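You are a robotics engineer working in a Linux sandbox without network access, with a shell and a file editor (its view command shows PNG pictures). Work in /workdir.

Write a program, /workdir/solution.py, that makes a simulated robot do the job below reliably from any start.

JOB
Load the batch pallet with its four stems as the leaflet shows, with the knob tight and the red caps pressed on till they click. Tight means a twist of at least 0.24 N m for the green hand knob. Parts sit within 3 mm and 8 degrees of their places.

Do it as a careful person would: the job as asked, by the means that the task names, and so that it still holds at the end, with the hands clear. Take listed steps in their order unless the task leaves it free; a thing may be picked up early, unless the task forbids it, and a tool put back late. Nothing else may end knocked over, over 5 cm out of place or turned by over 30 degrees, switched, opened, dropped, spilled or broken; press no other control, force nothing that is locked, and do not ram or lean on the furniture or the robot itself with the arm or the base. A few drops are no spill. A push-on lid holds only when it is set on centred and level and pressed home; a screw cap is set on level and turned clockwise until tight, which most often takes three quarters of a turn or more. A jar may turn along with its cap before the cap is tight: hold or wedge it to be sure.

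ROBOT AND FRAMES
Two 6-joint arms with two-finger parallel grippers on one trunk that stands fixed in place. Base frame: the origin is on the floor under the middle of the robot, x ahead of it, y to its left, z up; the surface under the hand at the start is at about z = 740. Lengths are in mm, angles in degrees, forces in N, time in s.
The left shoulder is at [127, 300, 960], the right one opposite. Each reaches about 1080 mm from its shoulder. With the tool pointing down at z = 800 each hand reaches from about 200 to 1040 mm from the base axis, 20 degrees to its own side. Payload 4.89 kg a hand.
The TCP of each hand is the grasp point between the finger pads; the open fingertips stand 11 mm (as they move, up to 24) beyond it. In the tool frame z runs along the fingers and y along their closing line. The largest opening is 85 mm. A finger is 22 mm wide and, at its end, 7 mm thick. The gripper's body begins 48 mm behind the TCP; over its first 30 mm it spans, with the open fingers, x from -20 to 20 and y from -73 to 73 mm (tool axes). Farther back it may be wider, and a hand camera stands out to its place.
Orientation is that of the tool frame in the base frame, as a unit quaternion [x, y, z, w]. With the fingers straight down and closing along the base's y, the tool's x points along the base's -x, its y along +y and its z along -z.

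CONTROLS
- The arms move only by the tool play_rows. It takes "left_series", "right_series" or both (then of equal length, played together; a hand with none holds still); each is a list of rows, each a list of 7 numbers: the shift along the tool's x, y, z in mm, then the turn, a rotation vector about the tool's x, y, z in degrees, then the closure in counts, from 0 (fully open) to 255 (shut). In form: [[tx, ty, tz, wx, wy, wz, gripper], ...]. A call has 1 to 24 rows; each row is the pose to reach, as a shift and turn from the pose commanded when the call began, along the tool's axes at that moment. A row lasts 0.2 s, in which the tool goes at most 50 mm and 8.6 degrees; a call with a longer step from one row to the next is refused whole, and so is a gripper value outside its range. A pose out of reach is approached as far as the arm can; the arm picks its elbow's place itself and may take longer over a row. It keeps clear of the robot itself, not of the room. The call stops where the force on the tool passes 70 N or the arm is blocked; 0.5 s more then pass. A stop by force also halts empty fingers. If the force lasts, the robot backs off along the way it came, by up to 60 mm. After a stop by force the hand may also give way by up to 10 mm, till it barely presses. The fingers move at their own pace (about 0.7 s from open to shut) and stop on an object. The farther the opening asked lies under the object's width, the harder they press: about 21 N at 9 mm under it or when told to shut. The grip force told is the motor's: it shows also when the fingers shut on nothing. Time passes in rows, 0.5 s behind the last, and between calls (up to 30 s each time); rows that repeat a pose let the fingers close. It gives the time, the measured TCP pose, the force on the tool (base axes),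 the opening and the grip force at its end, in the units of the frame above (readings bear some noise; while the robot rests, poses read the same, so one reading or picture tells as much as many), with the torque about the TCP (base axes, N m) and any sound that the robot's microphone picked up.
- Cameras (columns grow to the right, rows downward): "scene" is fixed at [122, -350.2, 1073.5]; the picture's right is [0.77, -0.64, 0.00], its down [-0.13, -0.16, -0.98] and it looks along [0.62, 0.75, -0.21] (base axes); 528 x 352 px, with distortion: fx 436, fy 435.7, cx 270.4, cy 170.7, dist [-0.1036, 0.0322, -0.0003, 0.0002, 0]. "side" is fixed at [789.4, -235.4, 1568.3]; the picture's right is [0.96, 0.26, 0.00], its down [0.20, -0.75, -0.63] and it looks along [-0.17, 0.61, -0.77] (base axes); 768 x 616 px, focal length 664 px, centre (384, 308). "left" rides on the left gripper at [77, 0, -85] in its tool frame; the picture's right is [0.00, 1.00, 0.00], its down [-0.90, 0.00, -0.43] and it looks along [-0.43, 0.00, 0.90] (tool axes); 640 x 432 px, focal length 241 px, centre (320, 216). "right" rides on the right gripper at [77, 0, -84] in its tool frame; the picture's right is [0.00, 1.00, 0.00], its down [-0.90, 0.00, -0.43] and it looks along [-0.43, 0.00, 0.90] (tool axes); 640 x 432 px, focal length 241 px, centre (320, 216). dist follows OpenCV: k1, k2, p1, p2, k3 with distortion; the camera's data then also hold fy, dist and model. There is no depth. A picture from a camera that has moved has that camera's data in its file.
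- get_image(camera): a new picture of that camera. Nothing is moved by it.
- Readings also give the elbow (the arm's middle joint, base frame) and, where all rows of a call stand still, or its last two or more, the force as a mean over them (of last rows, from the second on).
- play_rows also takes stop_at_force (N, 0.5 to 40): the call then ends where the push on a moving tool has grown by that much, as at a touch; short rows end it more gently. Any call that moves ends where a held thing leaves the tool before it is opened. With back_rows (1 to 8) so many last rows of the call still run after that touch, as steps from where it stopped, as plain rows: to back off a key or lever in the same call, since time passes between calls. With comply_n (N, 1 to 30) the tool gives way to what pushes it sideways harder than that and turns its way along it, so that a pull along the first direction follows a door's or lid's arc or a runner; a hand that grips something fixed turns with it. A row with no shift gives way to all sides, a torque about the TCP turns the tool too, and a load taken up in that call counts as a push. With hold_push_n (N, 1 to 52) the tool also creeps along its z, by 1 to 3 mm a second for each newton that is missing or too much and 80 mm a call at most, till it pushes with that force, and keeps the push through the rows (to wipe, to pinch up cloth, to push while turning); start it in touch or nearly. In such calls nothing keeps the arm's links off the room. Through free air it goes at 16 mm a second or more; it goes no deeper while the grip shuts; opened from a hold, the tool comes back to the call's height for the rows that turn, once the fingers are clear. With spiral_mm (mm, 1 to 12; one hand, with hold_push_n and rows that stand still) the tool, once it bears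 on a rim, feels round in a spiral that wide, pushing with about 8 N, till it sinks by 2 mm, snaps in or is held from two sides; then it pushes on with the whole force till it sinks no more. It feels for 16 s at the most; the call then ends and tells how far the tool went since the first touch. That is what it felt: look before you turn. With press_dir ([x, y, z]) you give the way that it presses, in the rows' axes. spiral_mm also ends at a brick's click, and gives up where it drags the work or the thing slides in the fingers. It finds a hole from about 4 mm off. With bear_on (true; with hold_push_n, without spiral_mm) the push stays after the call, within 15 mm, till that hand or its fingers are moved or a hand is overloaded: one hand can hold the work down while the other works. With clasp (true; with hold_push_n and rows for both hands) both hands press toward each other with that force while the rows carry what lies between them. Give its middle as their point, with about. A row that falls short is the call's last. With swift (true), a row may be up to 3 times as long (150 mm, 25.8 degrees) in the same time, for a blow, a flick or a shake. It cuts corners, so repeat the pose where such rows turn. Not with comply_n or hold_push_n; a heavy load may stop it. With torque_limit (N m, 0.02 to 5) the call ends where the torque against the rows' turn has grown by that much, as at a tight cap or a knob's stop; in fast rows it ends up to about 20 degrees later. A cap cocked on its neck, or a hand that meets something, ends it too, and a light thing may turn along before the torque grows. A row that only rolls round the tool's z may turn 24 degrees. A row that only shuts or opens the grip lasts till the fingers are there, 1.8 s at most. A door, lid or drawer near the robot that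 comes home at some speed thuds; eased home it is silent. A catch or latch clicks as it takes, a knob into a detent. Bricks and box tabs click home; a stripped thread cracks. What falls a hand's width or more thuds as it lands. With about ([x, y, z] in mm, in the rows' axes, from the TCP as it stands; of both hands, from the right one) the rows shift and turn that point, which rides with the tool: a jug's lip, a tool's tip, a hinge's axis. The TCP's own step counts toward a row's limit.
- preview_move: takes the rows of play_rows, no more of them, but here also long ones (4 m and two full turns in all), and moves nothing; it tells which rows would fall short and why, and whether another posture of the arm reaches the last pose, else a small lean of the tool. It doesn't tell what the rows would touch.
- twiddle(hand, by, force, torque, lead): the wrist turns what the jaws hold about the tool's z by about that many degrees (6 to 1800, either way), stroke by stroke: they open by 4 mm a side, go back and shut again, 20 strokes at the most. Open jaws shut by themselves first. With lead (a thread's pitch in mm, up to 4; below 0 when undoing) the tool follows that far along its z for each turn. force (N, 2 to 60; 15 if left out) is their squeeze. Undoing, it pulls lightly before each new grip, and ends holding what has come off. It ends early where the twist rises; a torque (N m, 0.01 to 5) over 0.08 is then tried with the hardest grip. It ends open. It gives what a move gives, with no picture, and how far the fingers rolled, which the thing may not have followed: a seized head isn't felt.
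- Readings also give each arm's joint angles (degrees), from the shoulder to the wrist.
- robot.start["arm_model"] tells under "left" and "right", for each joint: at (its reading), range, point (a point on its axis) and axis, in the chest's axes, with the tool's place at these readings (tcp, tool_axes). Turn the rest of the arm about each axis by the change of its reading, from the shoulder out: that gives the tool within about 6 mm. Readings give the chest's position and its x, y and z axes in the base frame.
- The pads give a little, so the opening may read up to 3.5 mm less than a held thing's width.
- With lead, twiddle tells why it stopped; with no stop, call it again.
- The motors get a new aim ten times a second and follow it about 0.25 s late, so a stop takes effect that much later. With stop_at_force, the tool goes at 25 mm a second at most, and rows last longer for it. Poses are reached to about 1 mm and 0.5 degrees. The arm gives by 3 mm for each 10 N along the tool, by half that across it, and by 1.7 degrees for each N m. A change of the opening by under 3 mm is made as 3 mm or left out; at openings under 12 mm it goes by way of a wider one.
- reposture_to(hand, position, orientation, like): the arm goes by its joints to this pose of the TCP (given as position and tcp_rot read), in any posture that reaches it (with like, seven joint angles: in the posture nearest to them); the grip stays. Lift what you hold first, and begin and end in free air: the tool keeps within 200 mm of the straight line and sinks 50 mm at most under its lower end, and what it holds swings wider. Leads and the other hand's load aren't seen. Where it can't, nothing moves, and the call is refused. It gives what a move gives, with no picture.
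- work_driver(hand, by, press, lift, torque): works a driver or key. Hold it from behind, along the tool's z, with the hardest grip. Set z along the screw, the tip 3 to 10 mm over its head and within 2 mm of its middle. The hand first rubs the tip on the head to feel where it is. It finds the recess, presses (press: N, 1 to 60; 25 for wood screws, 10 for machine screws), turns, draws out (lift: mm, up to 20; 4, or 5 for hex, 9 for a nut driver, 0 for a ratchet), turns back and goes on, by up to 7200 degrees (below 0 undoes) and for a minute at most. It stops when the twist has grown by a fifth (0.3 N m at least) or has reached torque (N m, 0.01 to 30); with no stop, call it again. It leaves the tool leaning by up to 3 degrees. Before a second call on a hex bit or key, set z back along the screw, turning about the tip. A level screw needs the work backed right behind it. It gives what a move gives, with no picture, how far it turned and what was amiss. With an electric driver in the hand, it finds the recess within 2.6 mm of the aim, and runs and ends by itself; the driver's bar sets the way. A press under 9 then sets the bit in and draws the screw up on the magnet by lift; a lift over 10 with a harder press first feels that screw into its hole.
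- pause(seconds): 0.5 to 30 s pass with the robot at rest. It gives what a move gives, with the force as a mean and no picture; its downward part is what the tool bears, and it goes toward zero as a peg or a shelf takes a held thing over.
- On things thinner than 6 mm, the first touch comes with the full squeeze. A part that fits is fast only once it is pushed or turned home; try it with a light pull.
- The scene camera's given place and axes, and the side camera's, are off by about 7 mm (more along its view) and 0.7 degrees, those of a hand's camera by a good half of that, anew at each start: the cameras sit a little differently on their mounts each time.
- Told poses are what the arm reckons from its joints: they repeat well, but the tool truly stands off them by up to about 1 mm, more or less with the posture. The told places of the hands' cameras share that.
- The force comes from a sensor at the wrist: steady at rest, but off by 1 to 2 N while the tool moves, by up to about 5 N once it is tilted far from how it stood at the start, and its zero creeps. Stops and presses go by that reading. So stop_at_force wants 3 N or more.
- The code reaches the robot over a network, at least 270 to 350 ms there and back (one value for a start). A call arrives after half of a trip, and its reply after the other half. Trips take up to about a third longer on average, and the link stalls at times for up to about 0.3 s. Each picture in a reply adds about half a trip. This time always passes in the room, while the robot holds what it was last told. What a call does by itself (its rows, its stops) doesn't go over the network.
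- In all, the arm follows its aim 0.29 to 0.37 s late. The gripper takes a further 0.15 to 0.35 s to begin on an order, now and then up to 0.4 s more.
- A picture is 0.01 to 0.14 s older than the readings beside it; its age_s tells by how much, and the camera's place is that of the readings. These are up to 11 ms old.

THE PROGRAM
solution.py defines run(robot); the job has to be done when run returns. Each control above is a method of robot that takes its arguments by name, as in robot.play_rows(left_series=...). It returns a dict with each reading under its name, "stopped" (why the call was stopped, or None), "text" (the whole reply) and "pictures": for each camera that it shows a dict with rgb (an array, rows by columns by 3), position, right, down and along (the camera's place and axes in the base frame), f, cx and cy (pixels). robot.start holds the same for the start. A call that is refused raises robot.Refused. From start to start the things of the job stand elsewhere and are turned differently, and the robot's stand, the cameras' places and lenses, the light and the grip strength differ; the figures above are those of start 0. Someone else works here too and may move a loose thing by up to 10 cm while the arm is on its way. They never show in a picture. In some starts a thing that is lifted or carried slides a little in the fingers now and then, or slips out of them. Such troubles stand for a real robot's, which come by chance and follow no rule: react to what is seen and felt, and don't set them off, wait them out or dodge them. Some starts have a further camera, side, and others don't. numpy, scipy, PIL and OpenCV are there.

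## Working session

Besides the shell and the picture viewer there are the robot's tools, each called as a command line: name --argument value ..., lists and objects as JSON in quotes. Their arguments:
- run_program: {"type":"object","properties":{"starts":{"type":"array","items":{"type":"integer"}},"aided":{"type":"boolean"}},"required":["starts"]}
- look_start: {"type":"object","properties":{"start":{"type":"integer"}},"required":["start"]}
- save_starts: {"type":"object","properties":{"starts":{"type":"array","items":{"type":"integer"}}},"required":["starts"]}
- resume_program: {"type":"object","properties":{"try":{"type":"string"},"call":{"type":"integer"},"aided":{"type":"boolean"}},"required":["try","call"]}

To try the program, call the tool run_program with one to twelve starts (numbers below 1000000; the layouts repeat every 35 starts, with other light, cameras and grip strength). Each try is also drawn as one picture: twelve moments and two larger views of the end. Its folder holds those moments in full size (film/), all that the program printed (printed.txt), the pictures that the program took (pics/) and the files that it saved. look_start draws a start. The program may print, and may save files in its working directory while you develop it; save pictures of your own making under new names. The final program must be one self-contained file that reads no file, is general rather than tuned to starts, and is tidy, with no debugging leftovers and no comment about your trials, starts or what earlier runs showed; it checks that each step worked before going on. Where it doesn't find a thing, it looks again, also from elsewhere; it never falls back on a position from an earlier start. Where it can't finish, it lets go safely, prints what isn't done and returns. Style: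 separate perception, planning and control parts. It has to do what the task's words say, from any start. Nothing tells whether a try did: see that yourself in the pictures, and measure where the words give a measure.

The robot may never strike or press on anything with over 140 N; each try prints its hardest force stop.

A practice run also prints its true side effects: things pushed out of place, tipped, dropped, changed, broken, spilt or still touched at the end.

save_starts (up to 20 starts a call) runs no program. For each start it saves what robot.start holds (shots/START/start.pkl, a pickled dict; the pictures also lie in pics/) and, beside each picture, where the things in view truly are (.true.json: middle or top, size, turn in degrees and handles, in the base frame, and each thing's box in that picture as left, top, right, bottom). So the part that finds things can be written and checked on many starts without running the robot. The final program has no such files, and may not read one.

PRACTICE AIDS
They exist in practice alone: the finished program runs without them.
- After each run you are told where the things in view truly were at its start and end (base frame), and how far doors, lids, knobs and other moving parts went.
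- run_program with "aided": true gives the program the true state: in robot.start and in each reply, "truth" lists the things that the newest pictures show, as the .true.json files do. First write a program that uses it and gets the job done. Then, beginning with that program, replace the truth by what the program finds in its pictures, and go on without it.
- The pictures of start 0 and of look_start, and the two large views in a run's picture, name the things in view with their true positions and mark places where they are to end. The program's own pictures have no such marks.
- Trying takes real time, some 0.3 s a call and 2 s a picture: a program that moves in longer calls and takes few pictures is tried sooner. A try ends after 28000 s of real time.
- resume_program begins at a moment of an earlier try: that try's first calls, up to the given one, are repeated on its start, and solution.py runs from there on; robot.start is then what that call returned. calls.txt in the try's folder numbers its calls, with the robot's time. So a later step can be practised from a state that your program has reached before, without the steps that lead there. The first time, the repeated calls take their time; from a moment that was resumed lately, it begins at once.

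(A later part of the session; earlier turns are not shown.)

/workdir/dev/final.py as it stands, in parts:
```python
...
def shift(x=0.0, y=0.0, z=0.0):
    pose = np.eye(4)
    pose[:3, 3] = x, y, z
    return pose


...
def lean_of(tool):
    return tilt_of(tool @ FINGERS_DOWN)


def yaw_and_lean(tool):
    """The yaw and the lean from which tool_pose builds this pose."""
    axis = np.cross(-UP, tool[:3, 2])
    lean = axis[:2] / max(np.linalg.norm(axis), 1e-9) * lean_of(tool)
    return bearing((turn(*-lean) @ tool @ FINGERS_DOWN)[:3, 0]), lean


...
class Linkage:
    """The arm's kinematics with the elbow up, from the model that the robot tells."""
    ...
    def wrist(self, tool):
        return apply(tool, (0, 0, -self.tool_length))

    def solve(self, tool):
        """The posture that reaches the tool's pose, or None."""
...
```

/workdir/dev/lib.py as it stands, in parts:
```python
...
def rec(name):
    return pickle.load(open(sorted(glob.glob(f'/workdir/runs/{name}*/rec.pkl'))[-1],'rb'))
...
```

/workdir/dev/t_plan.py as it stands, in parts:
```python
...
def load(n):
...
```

View /workdir/runs/033_start98/film/03_144s.png

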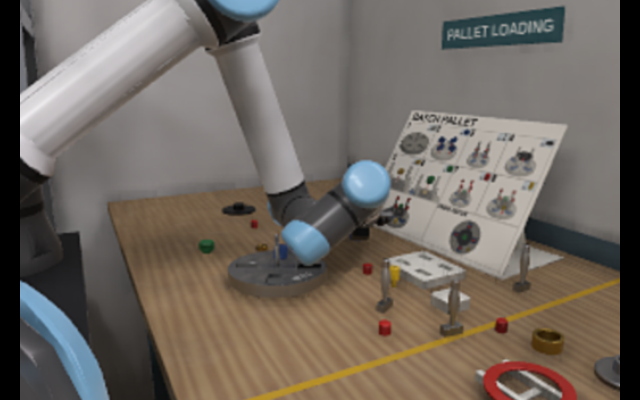

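```bash
cd /workdir; cat src/c_plan.py
```

```text
# =================================================================================================
# Planning: the arm's linkage, clearances, viewpoints, grasps and routes
# =================================================================================================

FAR, NEAR, CLOSE = 325.0, 225.0, 160.0  # the camera's distances from what it views
STAND_OFF = 58.0  # how far before a grasp, and after a release, the hand stops to look
STEEPEST_LEAN = 62.0
MARGINS = (6, 4, 2)  # room beside the fingers, from comfortable to tight
RELEASE = 9.0  # by how much the jaws open to let go
CORNER_DIP = 2.4  # how far the leading corner of a tipped foot lies under its two neighbours


def tool_pose(position, yaw=0.0, lean=(0.0, 0.0)):
    """The tool pointing down, turned by yaw (0: camera toward the robot), then leant."""
    return shift(*position) @ turn(*lean) @ turn(z=yaw) @ FINGERS_DOWN


def lean_of(tool):
    return tilt_of(tool @ FINGERS_DOWN)


def yaw_and_lean(tool):
    """The yaw and the lean from which tool_pose builds this pose."""
    axis = np.cross(-UP, tool[:3, 2])
    lean = axis[:2] / max(np.linalg.norm(axis), 1e-9) * lean_of(tool)
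    return bearing((turn(*-lean) @ tool @ FINGERS_DOWN)[:3, 0]), lean


def raised(pose, height):
    return shift(z=height) @ pose


def backed(tool, distance=STAND_OFF):
    """The tool drawn back along its fingers."""
    return tool @ shift(z=-distance)


@dataclass
class Posture:
    """How the arm stands."""
    swing: float  # the bearing of the arm's plane
    roll: float  # the last joint's angle
    slack: float  # how much farther the arm could stretch
    forearm: np.ndarray  # the centres of the balls of Linkage.FOREARM
    wrist: np.ndarray  # the centres of the two wrist joints


class Linkage:
    """The arm's kinematics with the elbow up, from the model that the robot tells."""

    FOREARM = np.array([60, 52, 46, 46, 46, 60, 72, 72, 72, 72, 72])  # radii, from the elbow on
    WRIST = 62.0

    def __init__(self, start, side):
        model = start["arm_model"][side]
        points, axes = np.array(model["point"]) + start["chest position"], np.array(model["axis"])
        self.base = np.r_[points[0, :2], points[1, 2]]
        wrist = points[5] + axes[5] * ((points[6] - points[5]) @ axes[5])
        self.upper, self.fore = (np.linalg.norm(np.cross(points[b] - points[a], axes[1]))
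                                 for a, b in ((1, 3), (3, 4)))
        self.elbow_aside, self.wrist_aside = (np.array([points[3], wrist]) - self.base) @ axes[1]
        self.wrist_link = np.linalg.norm(wrist - points[5])
        self.tool_length = np.linalg.norm(np.add(model["tcp"], start["chest position"]) - wrist)

    def wrist(self, tool):
        return apply(tool, (0, 0, -self.tool_length))

    def solve(self, tool):
        """The posture that reaches the tool's pose, or None."""
        wrist = self.wrist(tool)
        distance = apart(wrist, self.base)
        if distance < abs(self.wrist_aside) + 60:
            return None
        swing = bearing(wrist - self.base) - np.degrees(np.arcsin(self.wrist_aside / distance))
        ahead, left = heading(swing), heading(swing + 90)
        bend_axis = np.cross(tool[:3, 2], left)
        if np.linalg.norm(bend_axis) < 0.4:
            return None
        bend_axis /= np.linalg.norm(bend_axis)
        knuckle = wrist - self.wrist_link * bend_axis
        out, up = (knuckle - self.base) @ ahead, knuckle[2] - self.base[2]
        span = np.hypot(out, up)
        if not 200 < span < self.upper + self.fore:
            return None
        rise = np.arctan2(up, out) + np.arccos(
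            (self.upper ** 2 + span ** 2 - self.fore ** 2) / (2 * self.upper * span))
        elbow = self.base + self.upper * (np.cos(rise) * ahead + np.sin(rise) * UP)
        forearm = np.linspace(elbow, knuckle - self.wrist_aside * left, len(self.FOREARM))
        roll = -np.degrees(np.arctan2(bend_axis @ tool[:3, 1], -bend_axis @ tool[:3, 0]))
        return Posture(swing, roll, self.upper + self.fore - span,
                       forearm + self.elbow_aside * left, np.array([knuckle, wrist]))

    def swung_in(self, tool, most):
        """The tool's pose once the whole arm has turned, if need be, to swing no farther left."""
        posture = self.solve(tool)
        angle = min(most - posture.swing, 0) if posture else 0
        return turned_about(self.base, turn(z=angle)) @ tool

    def path(self, start, goal, stride=30.0):
        """Poses from start to goal: the wrist goes straight and its last joint stays in range."""
        ends = []
        for tool in (start, goal):
            yaw, lean = yaw_and_lean(tool)
            posture = self.solve(tool)
            if posture:
                yaw = posture.swing + posture.roll + wrapped(yaw - posture.swing - posture.roll)
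            ends.append(np.r_[self.wrist(tool)[:2], tool[2, 3], yaw, lean])
        change = ends[1] - ends[0]
        count = max(np.linalg.norm(goal[:3, 3] - start[:3, 3]) / stride,
                    (abs(change[3]) + np.linalg.norm(change[4:])) / 8.0, 0.5)
        poses = []
        for x, y, z, yaw, *lean in np.linspace(*ends, int(np.ceil(count)) + 1)[1:]:
            tool = tool_pose((0, 0, z), yaw, lean)
            poses.append(shift(*((x, y) - self.wrist(tool)[:2])) @ tool)
        return poses


class Relief:
    """The heights of all that stands on the table, but for the things left out."""

    def __init__(self, scene, left_out=()):
        solids = [apply(thing.pose, solid) for thing in scene.things if thing not in left_out
                  for solid in thing.shape.solids]
        tops = np.zeros(MAP_SHAPE, np.float32)
        for solid in sorted(solids, key=lambda points: points[:, 2].max()):
            outline = cv2.convexHull(np.column_stack(cells(solid)[::-1]))
            cv2.fillConvexPoly(tops, outline, float(solid[:, 2].max()))
        self.grown = {0: np.maximum(tops, scene.table + scene.floor.heights)}

    def overlap(self, points, margin):
        """How far the points must rise to clear all that lies within the margin beside them."""
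        if margin not in self.grown:
            self.grown[margin] = cv2.dilate(self.grown[0], round_brush(margin))
        return float(np.max(self.grown[margin][cells(points)] - points[:, 2]))

    def room(self, level, barred):
        """A map of the distance to all that is barred or above the level; negative within it."""
        taken = np.uint8((self.grown[0] > level) | barred)
        return CELL * (cv2.distanceTransform(1 - taken, cv2.DIST_L2, 5)
                       - cv2.distanceTransform(taken, cv2.DIST_L2, 5))


@dataclass
class Grasp:
    """A way to hold a part."""
    held: np.ndarray  # the part's pose in the tool frame
    width: float
    rest: np.ndarray  # how the part is turned when this grasp sets it down
    opening: float = 85.0  # that of the jaws as they come
    direct: bool = False  # whether the part can go to its seat in this grasp

    def tool_for(self, pose):
        """The tool's pose when the part is at this one."""
        return pose @ inverse(self.held)


def make_grasp(part, grip, side, slant):
    """The grasp that comes at this slant from the part's top, or None if the pads get no hold.

    The pads cover as much of the grip as they can while they stay above the table, both as the
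    part lies now and as it will be set down.
    """
    rotation = turn(z=side) @ turn(y=slant) @ FINGERS_DOWN
    upright = abs(slant) <= STEEPEST_LEAN
    rest = np.eye(4) if upright else turn(y=-90 * np.sign(slant)) @ turn(z=-side)
    middle, half = (grip.low + grip.high) / 2 * UP, (grip.high - grip.low) / 2
    tips = np.array(list(product(np.arange(-12, 13), [0], half - np.arange(0, 20, 0.5))))
    outside = grip.width / 2 + 12
    corners = list(product((-PAD_HALF_WIDTH, PAD_HALF_WIDTH), (-outside, outside), [0]))
    reached = middle + apply(rotation, tips[:, None] + corners)
    floors = -np.inf, grip.floor if upright else -np.inf
    for up, floor in zip((part.pose[2, :3], rest[2, :3]), floors):
        above = np.all(reached @ up >= max((part.shape.skin @ up).min() + 1, floor), axis=1)
        tips, reached = tips[above], reached[above]
    axis = np.linspace(-half, half, 15)[:, None] * rotation[2, :3] - tips[:, None]
    inside = np.clip(np.minimum(PAD_HALF_WIDTH - abs(axis[..., 0]), -axis[..., 2]), 0, 3)
    cover = inside.mean(axis=1) / 3 * 2 * half - 0.05 * abs(tips[:, 0])
    if not len(cover) or cover.max() < 2.0:
        return None
    tool = shift(*middle) @ rotation @ shift(*tips[cover.argmax()] - fingertip(grip.width) * UP)
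    if hand_shape(round(grip.width)).depth(apply(inverse(tool), part.shape.skin)).max() > 0.7:
        return None
    return Grasp(inverse(tool), grip.width, rest)


def tipped(corner, aside, height, share=1.0):
    """A stem's pose in its seat's frame, tipped by this share onto a corner of its foot.

    That corner stands at the height given, and aside by so much toward the pocket's walls.
    """
    half = STEM.shape.pieces[0].half
    along, across = np.degrees(share * CORNER_DIP / (2 * half)) * corner
    return (shift(*np.multiply(aside, corner), height)
            @ turned_about((*(half * corner), 0), turn(y=along) @ turn(x=-across)))


class Planner:
    """Chooses poses and routes for one arm in the scene as it is known."""

    SIGHT = turn(y=-20)[:3, 2]  # the line of sight, in the tool frame, on which things are viewed
    LEANS = [(0.0, 0.0)] + [tuple(angle * heading(way)[:2])
                            for angle in (15, 30, 45) for way in range(0, 360, 45)]

    def __init__(self, linkage, scene):
        self.linkage, self.scene = linkage, scene

    def reaches(self, tool, spare=1.0):
        """Tells whether the arm gets there within its joints' ranges and clear of the shelf."""
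        posture = self.linkage.solve(tool)
        if not posture or posture.slack < 6 * spare or abs(posture.roll) > 172 - 6 * spare:
            return False
        camera = apply(tool, CAMERA_MOUNT[:3, 3])
        if np.any(np.linalg.norm(posture.forearm - camera, axis=1) < Linkage.FOREARM + 35):
            return False
        centres = np.vstack([posture.forearm, posture.wrist, tool[:3, 3], camera])
        radii = np.r_[Linkage.FOREARM, Linkage.WRIST, Linkage.WRIST, 75, 35]
        return bool(np.all(self.scene.shelf_distance(centres) > radii + 6 + 8 * spare))

    def has_room(self, relief, tool, gap, margin):
        """Tells whether the hand fits there, and the arm can come and go."""
        if (relief.overlap(apply(tool, hand_shape(round(gap)).skin), margin) > -0.5
                or relief.overlap(apply(tool, HAND_BODY.skin), 10) > -6
                or not all(map(self.reaches, (tool, backed(tool), raised(tool, 100))))):
            return False
        return relief.overlap(self.linkage.solve(tool).wrist, 50) < -Linkage.WRIST

    @staticmethod
    def awkwardness(tool):
        """A cost that is least for a plumb hand with its camera toward the robot."""
        return lean_of(tool) + 0.04 * abs(wrapped(yaw_and_lean(tool)[0] - 10))

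    def viewpoint(self, target, distance, yaw, slant):
        """A pose from which the camera sees the target, as near as may be to distance and yaw.

        The jaws can open and shut there.
        """
        def cost(extra, lean, back):
            return 0.4 * abs(extra) + np.hypot(*lean) + 0.2 * back

        relief = Relief(self.scene)
        options = product(range(-180, 180, 20), self.LEANS, range(0, int(FAR - distance) + 1, 35))
        for extra, lean, back in sorted(options, key=lambda option: cost(*option)):
            rotation = tool_pose((0, 0, 0), yaw + extra, lean) @ turn(y=-slant)
            sight = apply(rotation, CAMERA_MOUNT[:3, 3] + (distance + back) * self.SIGHT)
            tool = shift(*(target - sight)) @ rotation
            if self.reaches(tool) and all(self.has_room(relief, raised(tool, -15), gap, 16)
                                          for gap in (85, 40, 0)):
                return tool
        return None

    def detours(self, start, goal):
        """Lists of stops from start to goal: straight first, then ever farther from the shelf."""
        def swung_in(most):
            return [self.linkage.swung_in(end, most) for end in (start, goal)]

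        centre = tool_pose((*(self.linkage.base[:2] + (560, -130)), self.scene.table + 160))
        first, last = swung_in(12)
        ways = [], swung_in(20), [first, last], swung_in(0), [first, centre, last]
        return [[start, *way, goal] for way in ways]

    def route(self, start, goal, gap, load=None):
        """Poses from start to goal over all that is in the way; a load is carried low."""
        relief = Relief(self.scene, [load] if load else [])
        points = np.vstack([hand_shape(round(gap)).skin, HAND_BODY.skin])[::3]
        if load:
            points = np.vstack([points, apply(inverse(start) @ load.pose, load.shape.skin)])
        beside, above = (16, 14) if load else (30, 25)
        low = self.scene.table + Floor.CLUTTER
        for stops in self.detours(start, goal):
            level = [start]
            for leg in zip(stops, stops[1:]):
                level += self.linkage.path(*leg)
            heights = np.array([pose[2, 3] for pose in level])
            needed = heights + above + [max(relief.overlap(moved, beside), low - moved[:, 2].min())
                                        for moved in (apply(pose, points) for pose in level)]
            steps = abs(np.subtract.outer(*[np.arange(len(level))] * 2))
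            needed = np.max(needed - 25 * np.maximum(steps - 1, 0), axis=1)
            poses = [raised(pose, max(lift, 0)) for pose, lift in zip(level, needed - heights)]
            if all(self.reaches(pose, spare=0) for pose in poses[2:]):
                return poses[:1] + poses + poses[-1:] + [goal]
        return None

    def best_put(self, part, grasp, places):
        """Of groups of poses for the part, the first with room that suits the hand, or None."""
        relief = Relief(self.scene, [part])
        for margin, group in product(MARGINS, places):
            for place in sorted(group, key=lambda pose: self.awkwardness(grasp.tool_for(pose))):
                if self.has_room(relief, grasp.tool_for(place), grasp.width + RELEASE, margin):
                    return place
        return None

    def onto_seat(self, part, grasp, seat):
        """The pose in which the grasp can put the part into the seat, or None."""
        pose, yaws = self.scene.pose_of(seat), range(0, 360, 180 if part.kind.oblong else 5)
        return self.best_put(part, grasp, [[pose @ turn(z=yaw) for yaw in yaws]])

    def corners(self, part, grasp, seat, spin):
        """The corners by which a stem can enter its nest, the handiest first."""
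        relief, options = Relief(self.scene, [part]), []
        for corner in product((1, -1), repeat=2):
            stem = self.scene.pose_of(seat) @ tipped(corner, 0, seat.way_in) @ spin
            tool = grasp.tool_for(stem)
            options.append((not self.has_room(relief, tool, grasp.width, 3), lean_of(tool), corner))
        return [corner for cramped, _, corner in sorted(options) if cramped == min(options)[0]]

    def clearings(self, part):
        """Points on the table, near the part, with room for it and within a plumb hand's reach."""
        table = self.scene.table
        room = Relief(self.scene, [part]).room(table + 1, ~self.scene.floor.bare)
        spots = self.linkage.base[:2] + list(product(range(400, 741, 20), range(-340, 161, 20)))
        merit = np.minimum(room[cells(spots)], 75) - 0.05 * np.hypot(*(spots - part.middle[:2]).T)
        chosen = []
        for spot in spots[np.argsort(-merit)]:
            if (len(chosen) < 4 and all(apart(spot, other) > 60 for other in chosen)
                    and all(self.reaches(tool_pose((*spot, table + z)), 2) for z in (20, 90, 190))):
                chosen.append(spot)
        return [(*spot, table) for spot in chosen if room[cells(spot)] > part.shape.radius + 12]

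    def onto_table(self, part, grasp, drops=(0,)):
        """Where the grasp can put the part down; a lying one so that it can then be stood up."""
        relief = Relief(self.scene, [part])

        def handy(place):
            way = bearing(place[:3, 2])
            point = place[:3, 3] + 30 * (UP + heading(way))
            tool = tool_pose(point, way, 45 * heading(way + 90)[:2])
            return place[2, 2] > 0.5 or self.has_room(relief, tool, 30, 4)

        groups = [[resting(part.kind, turn(z=yaw) @ grasp.rest, spot) for yaw in range(0, 360, 20)]
                  for spot in self.clearings(part)]
        groups = [list(filter(handy, group)) for group in groups]
        return self.best_put(part, grasp, [[raised(place, drop) for place in group]
                                           for drop in drops for group in groups])

    def grasp_options(self, part):
        """The (rank, grip, side, slant) of the ways to come at the part, the handiest first.

        Rank 0 is straight from the part's top and rank 1 aslant, both by the grip that suits the
        seat. Rank 2 can still stand the part up on the table, and rank 3 only lay it down.
        """
        options = []
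        for index, grip in enumerate(part.kind.grips):
            for side, slant in product(grip.sides, range(-150, 151, 10)):
                tool = part.pose @ turn(z=side) @ turn(y=slant) @ FINGERS_DOWN
                if lean_of(tool) > STEEPEST_LEAN or abs(tool[2, 1]) > 0.45:
                    continue
                lying = abs(slant) > STEEPEST_LEAN
                suits_seat = index == 0 and not (slant and part.kind is KNOB)
                rank = 3 if lying else int(slant != 0) if suits_seat else 2
                cost = (self.awkwardness(tool) + 100 * abs(tool[2, 1]) + 15 * index
                        + 2 * max(lean_of(tool), abs(abs(slant) - 90 * lying))
                        + 4 * (part.kind.oblong and side % 180 > 0))
                options.append((cost, (rank, grip, side, slant)))
        return [option for _, option in sorted(options, key=lambda item: item[0])]

    def grasp(self, part, seat):
        """The best grasp to take the part to its seat or, failing that, to a better rest."""
        options, relief, made, puts = self.grasp_options(part), Relief(self.scene, [part]), {}, {}
        for worst, margin, (rank, grip, side, slant) in product(range(4), MARGINS, options):
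            if rank > worst:
                continue
            if (grip, side, slant) not in made:
                made[grip, side, slant] = make_grasp(part, grip, side, slant)
            grasp, opening = made[grip, side, slant], grip.width + 2 * margin + 5
            direct = worst < 2 and tilt_of(part.pose) < 10
            if not (grasp and self.has_room(relief, grasp.tool_for(part.pose), opening, margin)):
                continue
            key = direct, grip, slant, side if part.kind.oblong else 0
            if key not in puts:
                puts[key] = (self.onto_seat(part, grasp, seat) if direct
                             else self.onto_table(part, grasp))
            if puts[key] is not None:
                return replace(grasp, opening=opening, direct=direct)
        return None

    def shove(self, part):
        """The first and last pose of shut fingers that push a part to more room, or None."""
        whole, others = Relief(self.scene), Relief(self.scene, [part])
        skin = apply(part.pose, part.shape.skin)
        level = skin[:, 2].min() + 3
        room, ways = others.room(level, ~self.scene.floor.open), []
        for length, way in product((30, 50, 75), range(0, 360, 10)):
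            rooms = [room[cells(skin + step * heading(way))].min() for step in spaced(0, length, 4)]
            if min(rooms) > min(rooms[0], 6) - 2.5 and rooms[-1] > rooms[0] + 4:
                ways.append((0.15 * length - min(rooms[-1], 35), length, way))
        for aside, (_, length, way), lean, yaw in product((0, 3, -3, 7, -7), sorted(ways),
                                                          (0, 15, -15, 30, -30), range(0, 360, 90)):
            ahead = heading(way)
            behind = ((skin - part.middle) @ ahead).min() - PAD_HALF_WIDTH - 5
            x, y, _ = part.middle + behind * ahead + aside * heading(way + 90)
            tips = tool_pose((x, y, level + 0.15 * abs(lean)), way + yaw, lean * ahead[:2])
            tool = backed(tips, fingertip(0))
            track = [shift(*step * ahead) @ tool for step in spaced(0, length + 6, 15)]
            if (self.has_room(whole, tool, 0, 2)
                    and all(self.has_room(others, pose, 0, 2) for pose in track)):
                return tool, track[-1]
        return None

    def choice(self, seat):
        """The loose part that is best taken for the seat, with its grasp; that may be None."""
        parts = sorted((thing for thing in self.scene.loose if thing.kind is seat.kind),
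                       key=lambda part: apart(part.middle, self.scene.pallet.middle))
        best = parts[0], None
        for part in parts:
            grasp = self.grasp(part, seat)
            if grasp and grasp.direct:
                return part, grasp
            if grasp and not best[1]:
                best = part, grasp
        return best
```

```bash
cd /workdir; cat dev/lib.py; cat build.sh; ls runs/032_start63; grep -n -i -E "pick|TROUBLE|grip" runs/032_start63/printed.txt | head -12 | cut -c1-250; cat dev/harness.py 2>/dev/null | head -80
```

```text
import sys; sys.path.insert(0,'/workdir/dev')
from util import *
for _f in ('a_base','b_see','b2_find','b3_track','c_plan','d_control'): exec(compile(open(f'/workdir/src/{_f}.py').read(),f'/workdir/src/{_f}.py','exec'))
def dbg(*a): print(*[np.round(x, 2) if isinstance(x, (np.ndarray, float)) else x for x in a])
import glob
def rec(name):
    return pickle.load(open(sorted(glob.glob(f'/workdir/runs/{name}*/rec.pkl'))[-1],'rb'))
def views_of(log,mount):
    out=[];gap=85
    for i,(n,k,r) in enumerate(log):
        if isinstance(r,tuple): continue
        gap=r.get('left_finger_gap',gap)
        if n=='get_image' and k['camera']=='left':
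            v=View(r['pictures']['left'],mount,gap); v.call=i; v.rgb=np.asarray(r["pictures"]["left"]["rgb"]); out.append(v)
    return out
def draw(v,things,others=(),size=400,full=False,pad=1.2):
    uv=np.vstack([v.outline([t],others)[1] for t in things]) if things else np.zeros((0,2))
    img=v.rgb
    if full or not len(uv):
        im=img.copy()
        for q in uv: im[int(round(q[1])),int(round(q[0]))]=(0,255,255)
        return im
    c=(uv.max(0)+uv.min(0))/2; half=(uv.max(0)-uv.min(0)).max()/2*pad+3
    im=crop(img,c,half,size).copy()
    for q in (uv-c)*size/2/half+size/2: cv2.circle(im,(int(q[0]*16),int(q[1]*16)),14,(0,255,255),-1,cv2.LINE_AA,4)
    return im
def replay(name, upto, job='/workdir/src/e_job.py', src=None):
    """Runs the run's own solution.py offline up to a call; returns its globals and the Job."""
    class Stop(BaseException): pass
    log=rec(name); G={'OFFLINE':True}
    code=open(src or sorted(glob.glob(f'/workdir/runs/{name}*/solution.py'))[-1]).read().split('# ---- development harness')[0]
    exec(compile(code,'solution','exec'),G); G['dbg']=lambda *a:None
    class R:
        start=log[0][2]; i=0
        class Refused(Exception): pass
        def __getattr__(s,n):
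            def call(**k):
                R.i+=1
                if R.i>upto: raise Stop
                assert log[R.i][0]==n,(R.i,n,log[R.i][0])
                if isinstance(log[R.i][2],tuple): raise R.Refused(log[R.i][2][1])
                return log[R.i][2]
            return call
    J=G['Job'](R())
    try: J.work()
    except Stop: pass
    return G,J,log
def state(J):
    """The job's state rebuilt from the current sources."""
    kinds={k.name:k for k in (PALLET,NEST,STEM,DISC,WASHER,KNOB,CAP,PEG)}
    sc=Scene(); old=J.scene; m={id(t):Thing(kinds[t.kind.name],t.pose) for t in old.things}
    sc.pallet=m[id(old.pallet)]; sc.loose=[m[id(t)] for t in old.loose]; sc.shelf=old.shelf
    sc.floor.__dict__.update(old.floor.__dict__)
    for a,b in zip(sc.seats,old.seats): a.part=m[id(b.part)] if b.part else None; a.done=b.done
    cam=Camera(); cam.mount=J.hand.camera.mount; cam.wood=J.hand.camera.wood
    return sc,cam,(m[id(J.load)] if J.load else None)
KINDS={k.name:k for k in (PALLET,NEST,STEM,DISC,WASHER,KNOB,CAP,PEG)}
_logs={}
def case(f):
    """A dumped state: (dict, scene, camera, the study's views)."""
    import os,zlib
    D=pickle.load(open(f,'rb')); d=os.path.dirname(f)
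    if d not in _logs: _logs.clear(); _logs[d]=pickle.load(open(d+'/rec.pkl','rb'))
    log=_logs[d]; cam=Camera(); cam.mount=D['mount']; cam.wood=D['wood']
    sc=Scene(); sc.pallet=Thing(PALLET,D['pallet']); sc.shelf=D['shelf']; sc.loose=[Thing(KINDS[n],p) for n,p in D['loose']]
    for s,(p,done) in zip(sc.seats,D['seats']): s.part=None if p is None else Thing(s.kind,p); s.done=done
    sc.floor.__dict__.update(pickle.loads(zlib.decompress(open(d+'/floor.z','rb').read())))
    first=D.get('first',D['call']); views=views_of(log[first-1:D['call']+1],cam)
    for v in views: v.call+=first-1
    D['start']=log[0][2]; D['name']=d[-11:]+f"@{D['call']}"
    return D,sc,cam,[v for v in views if v.call>=first]
def cases(pat,kind=None):
    for f in sorted(glob.glob(f'/workdir/runs/{pat}*/state_*_study.pkl')):
        if kind is None or pickle.load(open(f,'rb'))['kind']==kind: yield case(f)
#!/bin/bash
# usage: build.sh job.py [resume_try resume_call]
cd /workdir
cat src/a_base.py src/b_see.py src/b2_find.py src/b3_track.py src/c_plan.py src/d_control.py $1 > solution.py
if [ -n "$2" ]; then echo "RESUME=('$2',$3)" >> solution.py; else echo "RESUME=None" >> solution.py; fi
cat dev/harness.py >> solution.py
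python3 -m py_compile solution.py
calls.txt
film
film.png
log.txt
pics
printed.txt
rec.pkl
solution.py


# ---- development harness (not part of the final program) ----
import pickle as _pk, traceback as _tb, time as _time
class _Rec:
    def __init__(s, robot, replay=None):
        s._r = robot; s.log = []; s.Refused = robot.Refused; s.start = robot.start; s._replay = list(replay or [])
        if replay: s.start = s._replay.pop(0)[2]
        s.log.append(('start', {}, s.start))
    def __getattr__(s, name):
        def call(**kw):
            if s._replay:
                n, k, r = s._replay.pop(0)
                assert n == name, ('replay differs', len(s.log), n, name)
            else:
                try: r = getattr(s._r, name)(**kw)
                except s.Refused as e: r = ('refused', str(e))
            s.log.append((name, kw, r))
            if isinstance(r, tuple): raise s.Refused(r[1])
            return r
        return call
_out = open('log.txt', 'w') if not globals().get('OFFLINE') else None
def _fmt(x):
    if isinstance(x, Match): return f'{x.share:.2f}/{x.count}'
    if isinstance(x, (np.ndarray, tuple)): return '[' + ' '.join(str(_fmt(y)) for y in x) + ']'
    if isinstance(x, (float, np.floating)): return f'{x:.1f}' if abs(x) > 2 else f'{x:.2f}'
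    return x
def dbg(*a):
    print(f'[{len(REC.log)-1}]' if REC else '', *map(_fmt, a), file=_out, flush=True)
REC = None
_run = run
def run(robot):
    global REC
    replay = None
    if RESUME: replay = _pk.load(open(f'/workdir/runs/{RESUME[0]}/rec.pkl', 'rb'))[:RESUME[1] + 1]
    REC = _Rec(robot, replay)
    t0 = _time.process_time()
    try: _run(REC)
    except Exception: dbg(_tb.format_exc()); print(_tb.format_exc()[-600:])
    finally:
        dbg('cpu', _time.process_time() - t0)
        _pk.dump(REC.log, open('rec.pkl', 'wb'))
```

```bash
cd /workdir; cat > dev/t_arm.py <<'E'
exec(open('/workdir/dev/lib.py').read())
np.set_printoptions(precision=1,suppress=True,linewidth=170)
log=rec('032_start63')
L=Linkage(log[0][2],'left')
print(vars(L))
for i in range(54,65):
    n,k,r=log[i]
    if n!='play_rows': continue
    T=shift(*r['left_position']); T[:3,:3]=Rotation.from_quat(r['left_tcp_rot']).as_matrix()
    p=L.solve(T)
    print(i,len(k['left_series']),r['stopped'],T[:3,3],yaw_and_lean(T),'F',r['left_ft_force'],'q',r['left_joint angles'])
    print('    fore',p.forearm[-1],'wrist',p.wrist.ravel(), 'slack',round(p.slack), 'rows', np.array(k['left_series'][-1]))
print(log[61][2]['text'])
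print(log[60][2]['text'])
E
python3 dev/t_arm.py; head -30 runs/032_start63/log.txt | cut -c1-220
```

```text
{'base': array([ 60.1, 420. , 959.9]), 'upper': np.float64(425.009890418078), 'fore': np.float64(392.01763595149504), 'elbow_aside': np.float64(-6.997549999999991), 'wrist_aside': np.float64(-133.96099), 'wrist_link': np.float64(99.97075322972172), 'tool_length': np.float64(242.0002352842599)}
54 2 None [489.7 360.5 846.6] (np.float64(63.8529101774225), array([-0.1, -1.1])) F [-0.6, -0.2, -0.4] q [-10.3, 6.7, 0.0, 132.2, 140.1, 89.6, 53.6]
    fore [ 363.9  468.  1086.6] wrist [ 386.5  343.1 1086.6  484.9  360.9 1088.6] slack 484 rows [ -0.  -0. -58.   0.  -0.   0. 156.]
56 1 None [489.6 360.4 846.3] (np.float64(63.91354165720676), array([-0.3, -1.1])) F [-0.6, -0.2, -0.6] q [-10.3, 6.8, 0.0, 132.1, 140.0, 89.6, 53.6]
    fore [ 363.8  468.4 1086.4] wrist [ 386.6  343.5 1086.4  484.9  361.5 1088.3] slack 485 rows [  0.   0.   0.   0.   0.   0. 132.]
57 20 None [605.1 385.9 827.8] (np.float64(-42.10949085985857), array([ 30.5, -16.5])) F [-0.3, -2.4, -0.1] q [2.6, 27.3, 0.0, 122.8, 167.0, 121.0, -44.2]
    fore [449.6 395.7 997.8] wrist [ 444.   268.9  997.8  539.6  264.6 1026.7] slack 425 rows [-73.4 -91.2  20.4 -31.4 -24.7 102.3 132. ]
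58 15 None [673.9 379.6 799.9] (np.float64(-118.16325250817901), array([ 53. , -28.1])) F [-0.6, -3.6, -0.6] q [9.8, 48.7, 0.0, 110.5, 187.5, 145.4, -123.4]
    fore [510.8 334.5 873.5] wrist [489.  209.4 873.5 575.8 194.3 920.8] slack 350 rows [-60.8  21.5  38.2 -16.3  21.4  75.2 132. ]
60 1 None [675.1 382.8 798.2] (np.float64(-118.6396549387077), array([ 52.8, -28.5])) F [-0.2, -3.5, -0.1] q [9.4, 49.1, 0.0, 110.6, 189.1, 144.9, -124.8]
    fore [510.3 338.  870.2] wrist [489.5 212.7 870.2 575.4 198.4 919.2] slack 351 rows [  0.2  -0.3   3.8  -0.5   0.    0.2 132. ]
61 14 None [698.7 421.4 778.4] (np.float64(-118.50439118334002), array([ 52.8, -29.1])) F [-0.5, -3.7, -0.6] q [5.0, 53.9, 0.0, 107.2, 196.4, 142.5, -131.3]
    fore [527.2 371.1 840.7] wrist [515.9 244.6 840.7 597.3 237.3 898.4] slack 333 rows [  0.   0.  54.  -0.   0.   0. 132.]
62 2 None [680.2 393.2 790.9] (np.float64(-118.6396549387077), array([ 52.8, -28.5])) F [-0.4, -3.2, -0.9] q [8.3, 50.6, 0.0, 109.9, 191.4, 144.4, -126.6]
    fore [513.8 346.9 860.8] wrist [495.5 221.2 860.8 580.5 208.8 911.9] slack 347 rows [  0.   0. -40.   0.   0.   0. 132.]
63 1 None [682.8 391.4 798.6] (np.float64(-118.80004261358214), array([ 52.6, -29.5])) F [-0.4, -3.1, -0.9] q [8.4, 50.0, 0.0, 109.9, 191.8, 144.3, -127.1]
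    fore [514.7 346.  865.6] wrist [496.2 220.4 865.6 580.1 208.  918.6] slack 347 rows [  5.8   2.6  -4.6  -0.4   0.3  -0.4 132. ]
64 17 None [465.3 322.6 944. ] (np.float64(-80.344846840089), array([-0.1, -0.2])) F [-0.3, 0.2, -0.2] q [-5.3, -6.1, 0.0, 126.3, 120.4, 89.8, -85.7]
    fore [ 353.2  440.3 1185.7] wrist [ 365.   313.9 1185.7  464.6  323.2 1186. ] slack 447 rows [  45.  -155.7 -215.8   20.6  -57.8  -34.8  132. ]
clock: 161.7
left_position: [698.7, 421.4, 778.4]
left_tcp_rot: [0.743, 0.442, 0.433, -0.254]
left_ft_force: [-0.5, -3.7, -0.6]
left_ft_torque: [0.25, -0.03, 0.19]
left_finger_gap: 40.7
left_gripper_force: 0.1
left_joint angles: [5.0, 53.9, 0.0, 107.2, 196.4, 142.5, -131.3]
left_elbow: [401.1, 382.9, 1211.1]
right_position: [428.7, -401.2, 1099.5]
right_tcp_rot: [0.0, 1.0, 0.001, 0.001]
right_ft_force: [0.4, -0.3, 0.4]
right_ft_torque: [0.04, 0.06, 0.04]
right_finger_gap: 85.3
right_gripper_force: 0.1
right_joint angles: [-18.1, -20.1, 0.0, 112.7, 92.6, 90.0, -18.1]
right_elbow: [-76.8, -367.9, 1358.9]
left joints allow a turn about the tool's z of: [40.0, -300.0]
the left forearm leant on something, up to 59 N
chest position: [-1.0, -1.1, 959.9]
chest axes: [[1.0, -0.0001, 0.0012], [0.0001, 1.0, 0.0013], [-0.0012, -0.0013, 1.0]]
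hardest press of base, trunk or arm so far: 59 N
clock: 157.9
left_position: [675.1, 382.8, 798.2]
left_tcp_rot: [0.745, 0.442, 0.429, -0.257]
left_ft_force: [-0.2, -3.5, -0.1]
left_ft_torque: [0.2, 0.0, 0.2]
left_finger_gap: 40.7
left_gripper_force: 0.0
left_joint angles: [9.4, 49.1, 0.0, 110.6, 189.1, 144.9, -124.8]
left_elbow: [376.2, 360.2, 1238.1]
right_position: [429.8, -399.7, 1099.6]
right_tcp_rot: [0.0, 1.0, 0.0, 0.0]
right_ft_force: [0.5, -0.4, -0.2]
right_ft_torque: [0.06, 0.06, 0.02]
right_finger_gap: 85.3
right_gripper_force: 0.1
right_joint angles: [-18.1, -20.1, 0.0, 112.7, 92.6, 90.0, -18.1]
right_elbow: [-76.8, -367.9, 1358.9]
left joints allow a turn about the tool's z of: [50.0, -300.0]
chest position: [0.1, 0.0, 959.9]
chest axes: [[1.0, 0.0, 0.0], [0.0, 1.0, 0.0], [0.0, 0.0, 1.0]]
[7] shelf 0.22 0.11 0.11
[38] hole [3.2 -0.01 0.00 -0.17]
[38] calib 0.83/3276 [-3.3 -0.87 -6.3 0.43 -0.04 -0.13] [467.6 307.3 740.5] 61.8
[38]    evidence disc [548.0 766.0 750.1] 0.00 0.78/543 1.22
[38]    evidence nest [758.8 636.9 751.2] 0.00 0.93/319 1.32
[38]    evidence nest [704.2 436.8 751.2] 0.00 0.91/322 1.31
[38]    evidence nest [596.1 540.7 751.2] 0.00 0.94/326 1.33
[38]    evidence nest [845.8 644.4 751.2] 0.00 0.92/307 1.29
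[38]    evidence peg [626.5 184.3 758.0] 0.00 0.82/173 1.28
[38]    evidence knob [392.5 495.6 751.6] 0.00 0.78/296 1.22
[38]    evidence washer [496.4 458.9 744.1] 0.00 0.84/214 1.30
[38]    evidence cap [619.0 254.2 748.7] 0.00 0.95/138 1.38
[38]    evidence cap [533.7 607.1 748.7] 0.00 0.88/113 1.32
[38]    evidence cap [669.8 -10.0 748.7] 0.00 0.91/113 1.33
[38]    evidence cap [524.2 64.4 748.7] 0.00 0.96/117 1.38
[38]    evidence stem [647.5 465.2 780.4] 0.00 0.82/296 1.06
[38]    evidence stem [806.3 70.4 780.4] 0.00 0.72/333 0.94
[38]    evidence stem [565.9 125.3 780.4] 0.00 0.79/360 0.97
[38]    evidence stem [604.2 19.6 780.4] 0.00 0.87/348 1.02
[38] loose [('stem', [566.0, 125.0, 780.0], 0), ('stem', [604.0, 20.0, 780.0], 0)]
[38] pick nest [596.1 540.7 751.2] [19.3 [0.00 -0.00]] 41 True
[41]    part nest 0.99/134 [0.03 -0.30 0.00 0.00 0.00 -0.23]
[41]    evidence nest [596.2 540.4 751.2] 0.00 0.99/134 1.43
[44] grip 23.9 27.0 [-0.3, -0.3, 1.2]
[45]    in hand 0.86 0.87/142 [0.13 0.08 -0.01 0.00 -0.57 0.01]
[45] insert nest [61.7 [-0.50 0.27]]
[48]    assembly 0.83/662 [-0.05 -0.31 0.33 0.00 0.00 -0.07]
[48]    in hand 0.93 0.93/143 [-0.00 0.04 -0.21 0.00 0.26 0.07]
[50] peck 7.2 [-0.2, -0.2, 1.0] None
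[51] press 8 None None [493.1 355.8 789.5] [7.6, -10.3, 4.6]
```

```bash
cd /workdir; cat > dev/t_lean.py <<'E'
exec(open('/workdir/dev/lib.py').read())
import os
np.set_printoptions(precision=0,suppress=True,linewidth=200)
from collections import Counter
keys=Counter()
for f in sorted(glob.glob('/workdir/runs/*/rec.pkl')):
    try: log=pickle.load(open(f,'rb'))
    except Exception as e: print(f,e); continue
    try: L=Linkage(log[0][2],'left')
    except Exception: continue
    low=9e9;hard=None
    for i,(n,k,r) in enumerate(log):
        if isinstance(r,tuple) or 'text' not in r: continue
        for line in r['text'].splitlines():
            keys[line.split(':')[0] if ':' in line else ''.join(c for c in line if not c.isdigit())]+=1
        if 'left_position' in r:
            T=shift(*r['left_position']); T[:3,:3]=Rotation.from_quat(r['left_tcp_rot']).as_matrix(); p=L.solve(T)
            if p: low=min(low,p.wrist[0,2])
        for line in r['text'].splitlines():
            if 'leant' in line: print('   ',f[14:-8],i,line,T[:3,3],round(lean_of(T)),p and p.forearm[-1],p and p.wrist.ravel())
        hard=r.get('hardest press of base, trunk or arm so far',hard)
    if low<920 or hard: print(f[14:-8],len(log),'lowest knuckle',round(low),'hard',hard)
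for k,v in keys.most_common(): print(v,k)
print({k:type(v) for k,v in rec('032_start63')[61][2].items()})
E
python3 dev/t_lean.py
```

```text
    007_start4 6 the left forearm leant on something, up to 25 N [464. 412. 900.] 0 [ 330.  501. 1142.] [ 369.  380. 1142.  464.  411. 1142.]
    007_start4 7 the left forearm leant on something, up to 26 N [459. 368. 960.] 0 [ 335.  470. 1201.] [ 361.  346. 1201.  458.  366. 1202.]
    007_start4 25 the left forearm leant on something, up to 17 N [570. 514. 850.] 0 [ 425.  585. 1092.] [ 479.  470. 1092.  570.  513. 1092.]
    007_start4 26 the left forearm leant on something, up to 18 N [578. 392. 910.] 0 [ 454.  494. 1152.] [ 480.  370. 1152.  578.  390. 1152.]
    007_start4 45 the left forearm leant on something, up to 37 N [572. 739. 851.] 55 [514. 632. 990.] [569. 517. 990. 659. 561. 989.]
    007_start4 46 the left forearm leant on something, up to 38 N [633. 610. 910.] 55 [ 550.  519. 1049.] [ 577.  395. 1049.  675.  416. 1049.]
    007_start4 68 the left forearm leant on something, up to 27 N [761. 637. 850.] 0 [ 613.  702. 1092.] [ 672.  589. 1092.  760.  636. 1092.]
    007_start4 69 the left forearm leant on something, up to 28 N [792. 442. 911.] 0 [ 667.  544. 1153.] [ 694.  420. 1153.  792.  441. 1153.]
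007_start4 99 lowest knuckle 988 hard 38 N
019_start16 501 lowest knuckle 851 hard None
019_start27 506 lowest knuckle 878 hard None
020_start69 351 lowest knuckle 920 hard None
021_start69 274 lowest knuckle 920 hard None
023_start17 539 lowest knuckle 831 hard None
023_start18 1139 lowest knuckle 862 hard None
023_start19 975 lowest knuckle 889 hard None
023_start21 455 lowest knuckle 919 hard None
024_start17 1184 lowest knuckle 899 hard None
024_start22 704 lowest knuckle 863 hard None
024_start23 1440 lowest knuckle 906 hard None
025_start20 909 lowest knuckle 896 hard None
025_start25 806 lowest knuckle 867 hard None
    025_start28 91 the left forearm leant on something, up to 49 N [698. 422. 778.] 60 [527. 372. 842.] [515. 245. 842. 597. 238. 899.]
    025_start28 92 the left forearm leant on something, up to 50 N [680. 393. 792.] 60 [514. 347. 863.] [496. 222. 863. 581. 209. 914.]
025_start28 800 lowest knuckle 842 hard 50 N
026_start20 338 lowest knuckle 896 hard None
027_start20 144 lowest knuckle 913 hard None
028_start20 119 lowest knuckle 914 hard None
    032_start63 61 the left forearm leant on something, up to 59 N [699. 421. 778.] 60 [527. 371. 841.] [516. 245. 841. 597. 237. 898.]
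    032_start63 62 the left forearm leant on something, up to 61 N [680. 393. 791.] 60 [514. 347. 861.] [496. 221. 861. 581. 209. 912.]
032_start63 579 lowest knuckle 841 hard 61 N
19210 clock
19210 left_position
19210 left_tcp_rot
19210 left_ft_force
19210 left_ft_torque
19210 left_finger_gap
19210 left_gripper_force
19210 left_joint angles
19210 left_elbow
19210 right_position
19210 right_tcp_rot
19210 right_ft_force
19210 right_ft_torque
19210 right_finger_gap
19210 right_gripper_force
19210 right_joint angles
19210 right_elbow
19210 chest position
19210 chest axes
18824 left joints allow a turn about the tool's z of
8670 left_mean force
8670 right_mean force
7691 taken
1029 head pan, tilt
934 hardest press of base, trunk or arm so far
264 stopped in row 6 (left hand)
256 stopped in row 8 (left hand)
237 fingers rolled
237 strokes
174 heard
146 stopped in row 7 (left hand)
96 stopped
90 stopped in row 12 (left hand)
86 the left tool went since the first touch
76 right joints allow a turn about the tool's z of
63 stopped in row 15 (left hand)
59 stopped in row 13 (left hand)
57 stopped in row 14 (left hand)
57 stopped in row 11 (left hand)
51 stopped in row 4 (left hand)
44 stopped in row 3 (left hand)
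37 stopped in row 9 (left hand)
35 stopped in row 5 (left hand)
29 stopped in row 19 (left hand)
25 stopped in row 16 (left hand)
23 stopped in row 10 (left hand)
23 stopped in row 18 (left hand)
13 stopped in row 17 (left hand)
12 the left forearm leant on something, up to  N
6 stopped in row 20 (left hand)
3 stopped in row 2 (left hand)
3 left hand out of reach, approached as far as the arm can
2 stopped in row 21 (left hand)
1 stopped in row 22 (left hand)
{'stopped': <class 'NoneType'>, 'text': <class 'str'>, 'clock': <class 'float'>, 'left_position': <class 'list'>, 'left_tcp_rot': <class 'list'>, 'left_ft_force': <class 'list'>, 'left_ft_torque': <class 'list'>, 'left_finger_gap': <class 'float'>, 'left_gripper_force': <class 'float'>, 'left_joint angles': <class 'list'>, 'left_elbow': <class 'list'>, 'right_position': <class 'list'>, 'right_tcp_rot': <class 'list'>, 'right_ft_force': <class 'list'>, 'right_ft_torque': <class 'list'>, 'right_finger_gap': <class 'float'>, 'right_gripper_force': <class 'float'>, 'right_joint angles': <class 'list'>, 'right_elbow': <class 'list'>, "left joints allow a turn about the tool's z of": <class 'list'>, 'the left forearm leant on something, up to 59 N': <class 'str'>, 'chest position': <class 'list'>, 'chest axes': <class 'list'>, 'hardest press of base, trunk or arm so far': <class 'str'>, 'pictures': <class 'dict'>}
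```

```bash
cd /workdir; grep -n "class Floor" -A75 src/b_see.py src/b2_find.py | cut -d- -f3- | head -130; grep -n -E "^(MAP_|CELL|def cells|def round_brush)" -A6 src/b_see.py | head -50; grep -n "class Scene" -A60 src/*.py | cut -d- -f3-
```

```text
src/b2_find.py:10:class Floor:
    """Where the table is bare, and where something unknown covers it."""

    CLUTTER = 28.0  # the height allowed for trays and the like
    RAMP = 1.9  # the slope allowed for what closes off the table at the back: leaflet and wall

    def __init__(self, views=(), table=0.0, things=()):
        self.bare, self.covered = np.zeros((2, *MAP_SHAPE), bool)
        for view in views:
            uncovered, ground = view.uncovered(things), view.coloured("ground")
            inner = cv2.erode(np.uint8(ground), np.ones((3, 3), np.uint8)) > 0
            bare = np.uint8(view.on_map(uncovered & inner, table))
            self.bare |= cv2.morphologyEx(bare, cv2.MORPH_OPEN, round_brush(4)) > 0
            self.covered |= view.on_map(uncovered & ~ground, table) > 0
        self.open, self.heights = self.layout()

    def mark(self, points, table):
        """Notes that something unknown may reach up to these points."""
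        np.maximum.at(self.heights, cells(points), points[:, 2] - table)

    def layout(self):
        """Two maps: the open part of the table, and the heights that unknown things may have."""
        never_bare = np.uint8(self.covered & ~self.bare)
        solid = cv2.morphologyEx(never_bare, cv2.MORPH_OPEN, round_brush(4))
        _, labels, stats, _ = cv2.connectedComponentsWithStats(np.uint8(self.bare))
        wood = self.bare & (stats[labels, cv2.CC_STAT_AREA] > 0.2 * self.bare.sum())
        before, behind = np.cumsum(wood, axis=0) == 0, np.cumsum(wood[::-1], axis=0)[::-1] == 0
        far = np.cumsum(wood, axis=0) > 0.5 * wood.sum(axis=0)
        _, labels = cv2.connectedComponents(solid * (far | behind))
        backdrop = np.isin(labels, labels[behind & (solid > 0)])
        depth = np.cumsum(np.cumsum(backdrop, axis=0) > 0, axis=0) * CELL
        top = cv2.erode(np.uint8(~before & (depth == 0)), round_brush(6)) > 0
        return top, np.float32(np.maximum(self.CLUTTER * solid, np.minimum(self.RAMP * depth, 400)))


class Scene:
    """All that is known of the workplace."""

    def __init__(self):
        self.table = 740.5
        self.floor = Floor()
        self.shelf = None  # the corner of the shelf that stands to the left of the arm
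        self.pallet = None
        self.seats = leaflet_seats()
        self.loose = []

    @property
    def assembly(self):
        """The pallet and the parts that are in their seats."""
        return [thing for thing in [self.pallet] + [seat.part for seat in self.seats] if thing]

    @property
    def things(self):
        return self.assembly + self.loose

    def pose_of(self, seat):
        """Where the seat's part belongs: on the part that it goes on, as that was seen to sit."""
        pose = self.pallet.pose @ seat.pose
        if seat.base:
            base = seat.base.part
            point = apply(base.pose, (0, 0, seat.pose[2, 3] - seat.base.pose[2, 3]))
            pose = placed(*point[:2], pose[2, 3], base.yaw)
        return pose

    def missing(self):
        """The kinds of which fewer parts are known than the seats need, with the shortfall."""
        needed = Counter(seat.kind for seat in self.seats)
        return needed - Counter(thing.kind for thing in self.things)

    def crowds(self, thing):
        """Tells whether the thing would take up room that a known one has."""
        skin = apply(thing.pose, thing.shape.skin)
        return any(np.mean(other.shape.depth(apply(inverse(other.pose), skin)) > -1) > 0.3
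                   for other in self.things if other is not thing)

    def shelf_distance(self, points):
15:MAP_ORIGIN, CELL, MAP_SHAPE = np.array([100.0, -350.0]), 2.0, (576, 726)
16-
17-
18:def cells(points):
19-    """The map's indices for these points."""
20-    index = np.rint((np.asarray(points)[..., :2] - MAP_ORIGIN) / CELL).astype(np.int32)
21-    return tuple(np.moveaxis(np.clip(index, 0, np.subtract(MAP_SHAPE, 1, dtype=np.int32)), -1, 0))
22-
23-
24-def map_circle(centre, radius):
--
31:def round_brush(radius):
32-    steps = np.arange(-(radius // CELL), radius // CELL + 1) * CELL
33-    return np.uint8(np.hypot(*np.meshgrid(steps, steps)) <= radius + CELL / 2)
34-
35-
36-class Camera:
37-    """What all views share and calibration refines: the mount, and how the bare table looks."""
src/b2_find.py:45:class Scene:
    """All that is known of the workplace."""

    def __init__(self):
        self.table = 740.5
        self.floor = Floor()
        self.shelf = None  # the corner of the shelf that stands to the left of the arm
        self.pallet = None
        self.seats = leaflet_seats()
        self.loose = []

    @property
    def assembly(self):
        """The pallet and the parts that are in their seats."""
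        return [thing for thing in [self.pallet] + [seat.part for seat in self.seats] if thing]

    @property
    def things(self):
        return self.assembly + self.loose

    def pose_of(self, seat):
        """Where the seat's part belongs: on the part that it goes on, as that was seen to sit."""
        pose = self.pallet.pose @ seat.pose
        if seat.base:
            base = seat.base.part
            point = apply(base.pose, (0, 0, seat.pose[2, 3] - seat.base.pose[2, 3]))
            pose = placed(*point[:2], pose[2, 3], base.yaw)
        return pose

    def missing(self):
        """The kinds of which fewer parts are known than the seats need, with the shortfall."""
        needed = Counter(seat.kind for seat in self.seats)
        return needed - Counter(thing.kind for thing in self.things)

    def crowds(self, thing):
        """Tells whether the thing would take up room that a known one has."""
        skin = apply(thing.pose, thing.shape.skin)
        return any(np.mean(other.shape.depth(apply(inverse(other.pose), skin)) > -1) > 0.3
                   for other in self.things if other is not thing)

    def shelf_distance(self, points):
        """The level distance from each point to the shelf."""
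        if self.shelf is None:
            return np.full(len(points), np.inf)
        return np.hypot(np.maximum(points[:, 0] - self.shelf[0], 0),
                        np.maximum(self.shelf[1] - points[:, 1], 0))


def find_shelf(views):
    """The near corner of the shelf's upright, or None.

    Each face of the upright has a row of slots, and only on the row's true vertical line do the
    views agree about their pattern.
    """
    xs, ys, zs = np.arange(-20, 420, 2.0), np.arange(500, 800, 2.0), np.arange(640, 960, 4.0)
    accord = np.zeros((len(xs), len(ys)), np.float32)
    brightness = [np.ascontiguousarray(view.tint[..., 2]) for view in views]
    for index, x in enumerate(xs):
        points = np.stack(np.broadcast_arrays(x, ys[:, None], zs), axis=-1)
        patterns = []
        for view, image in zip(views, brightness):
```

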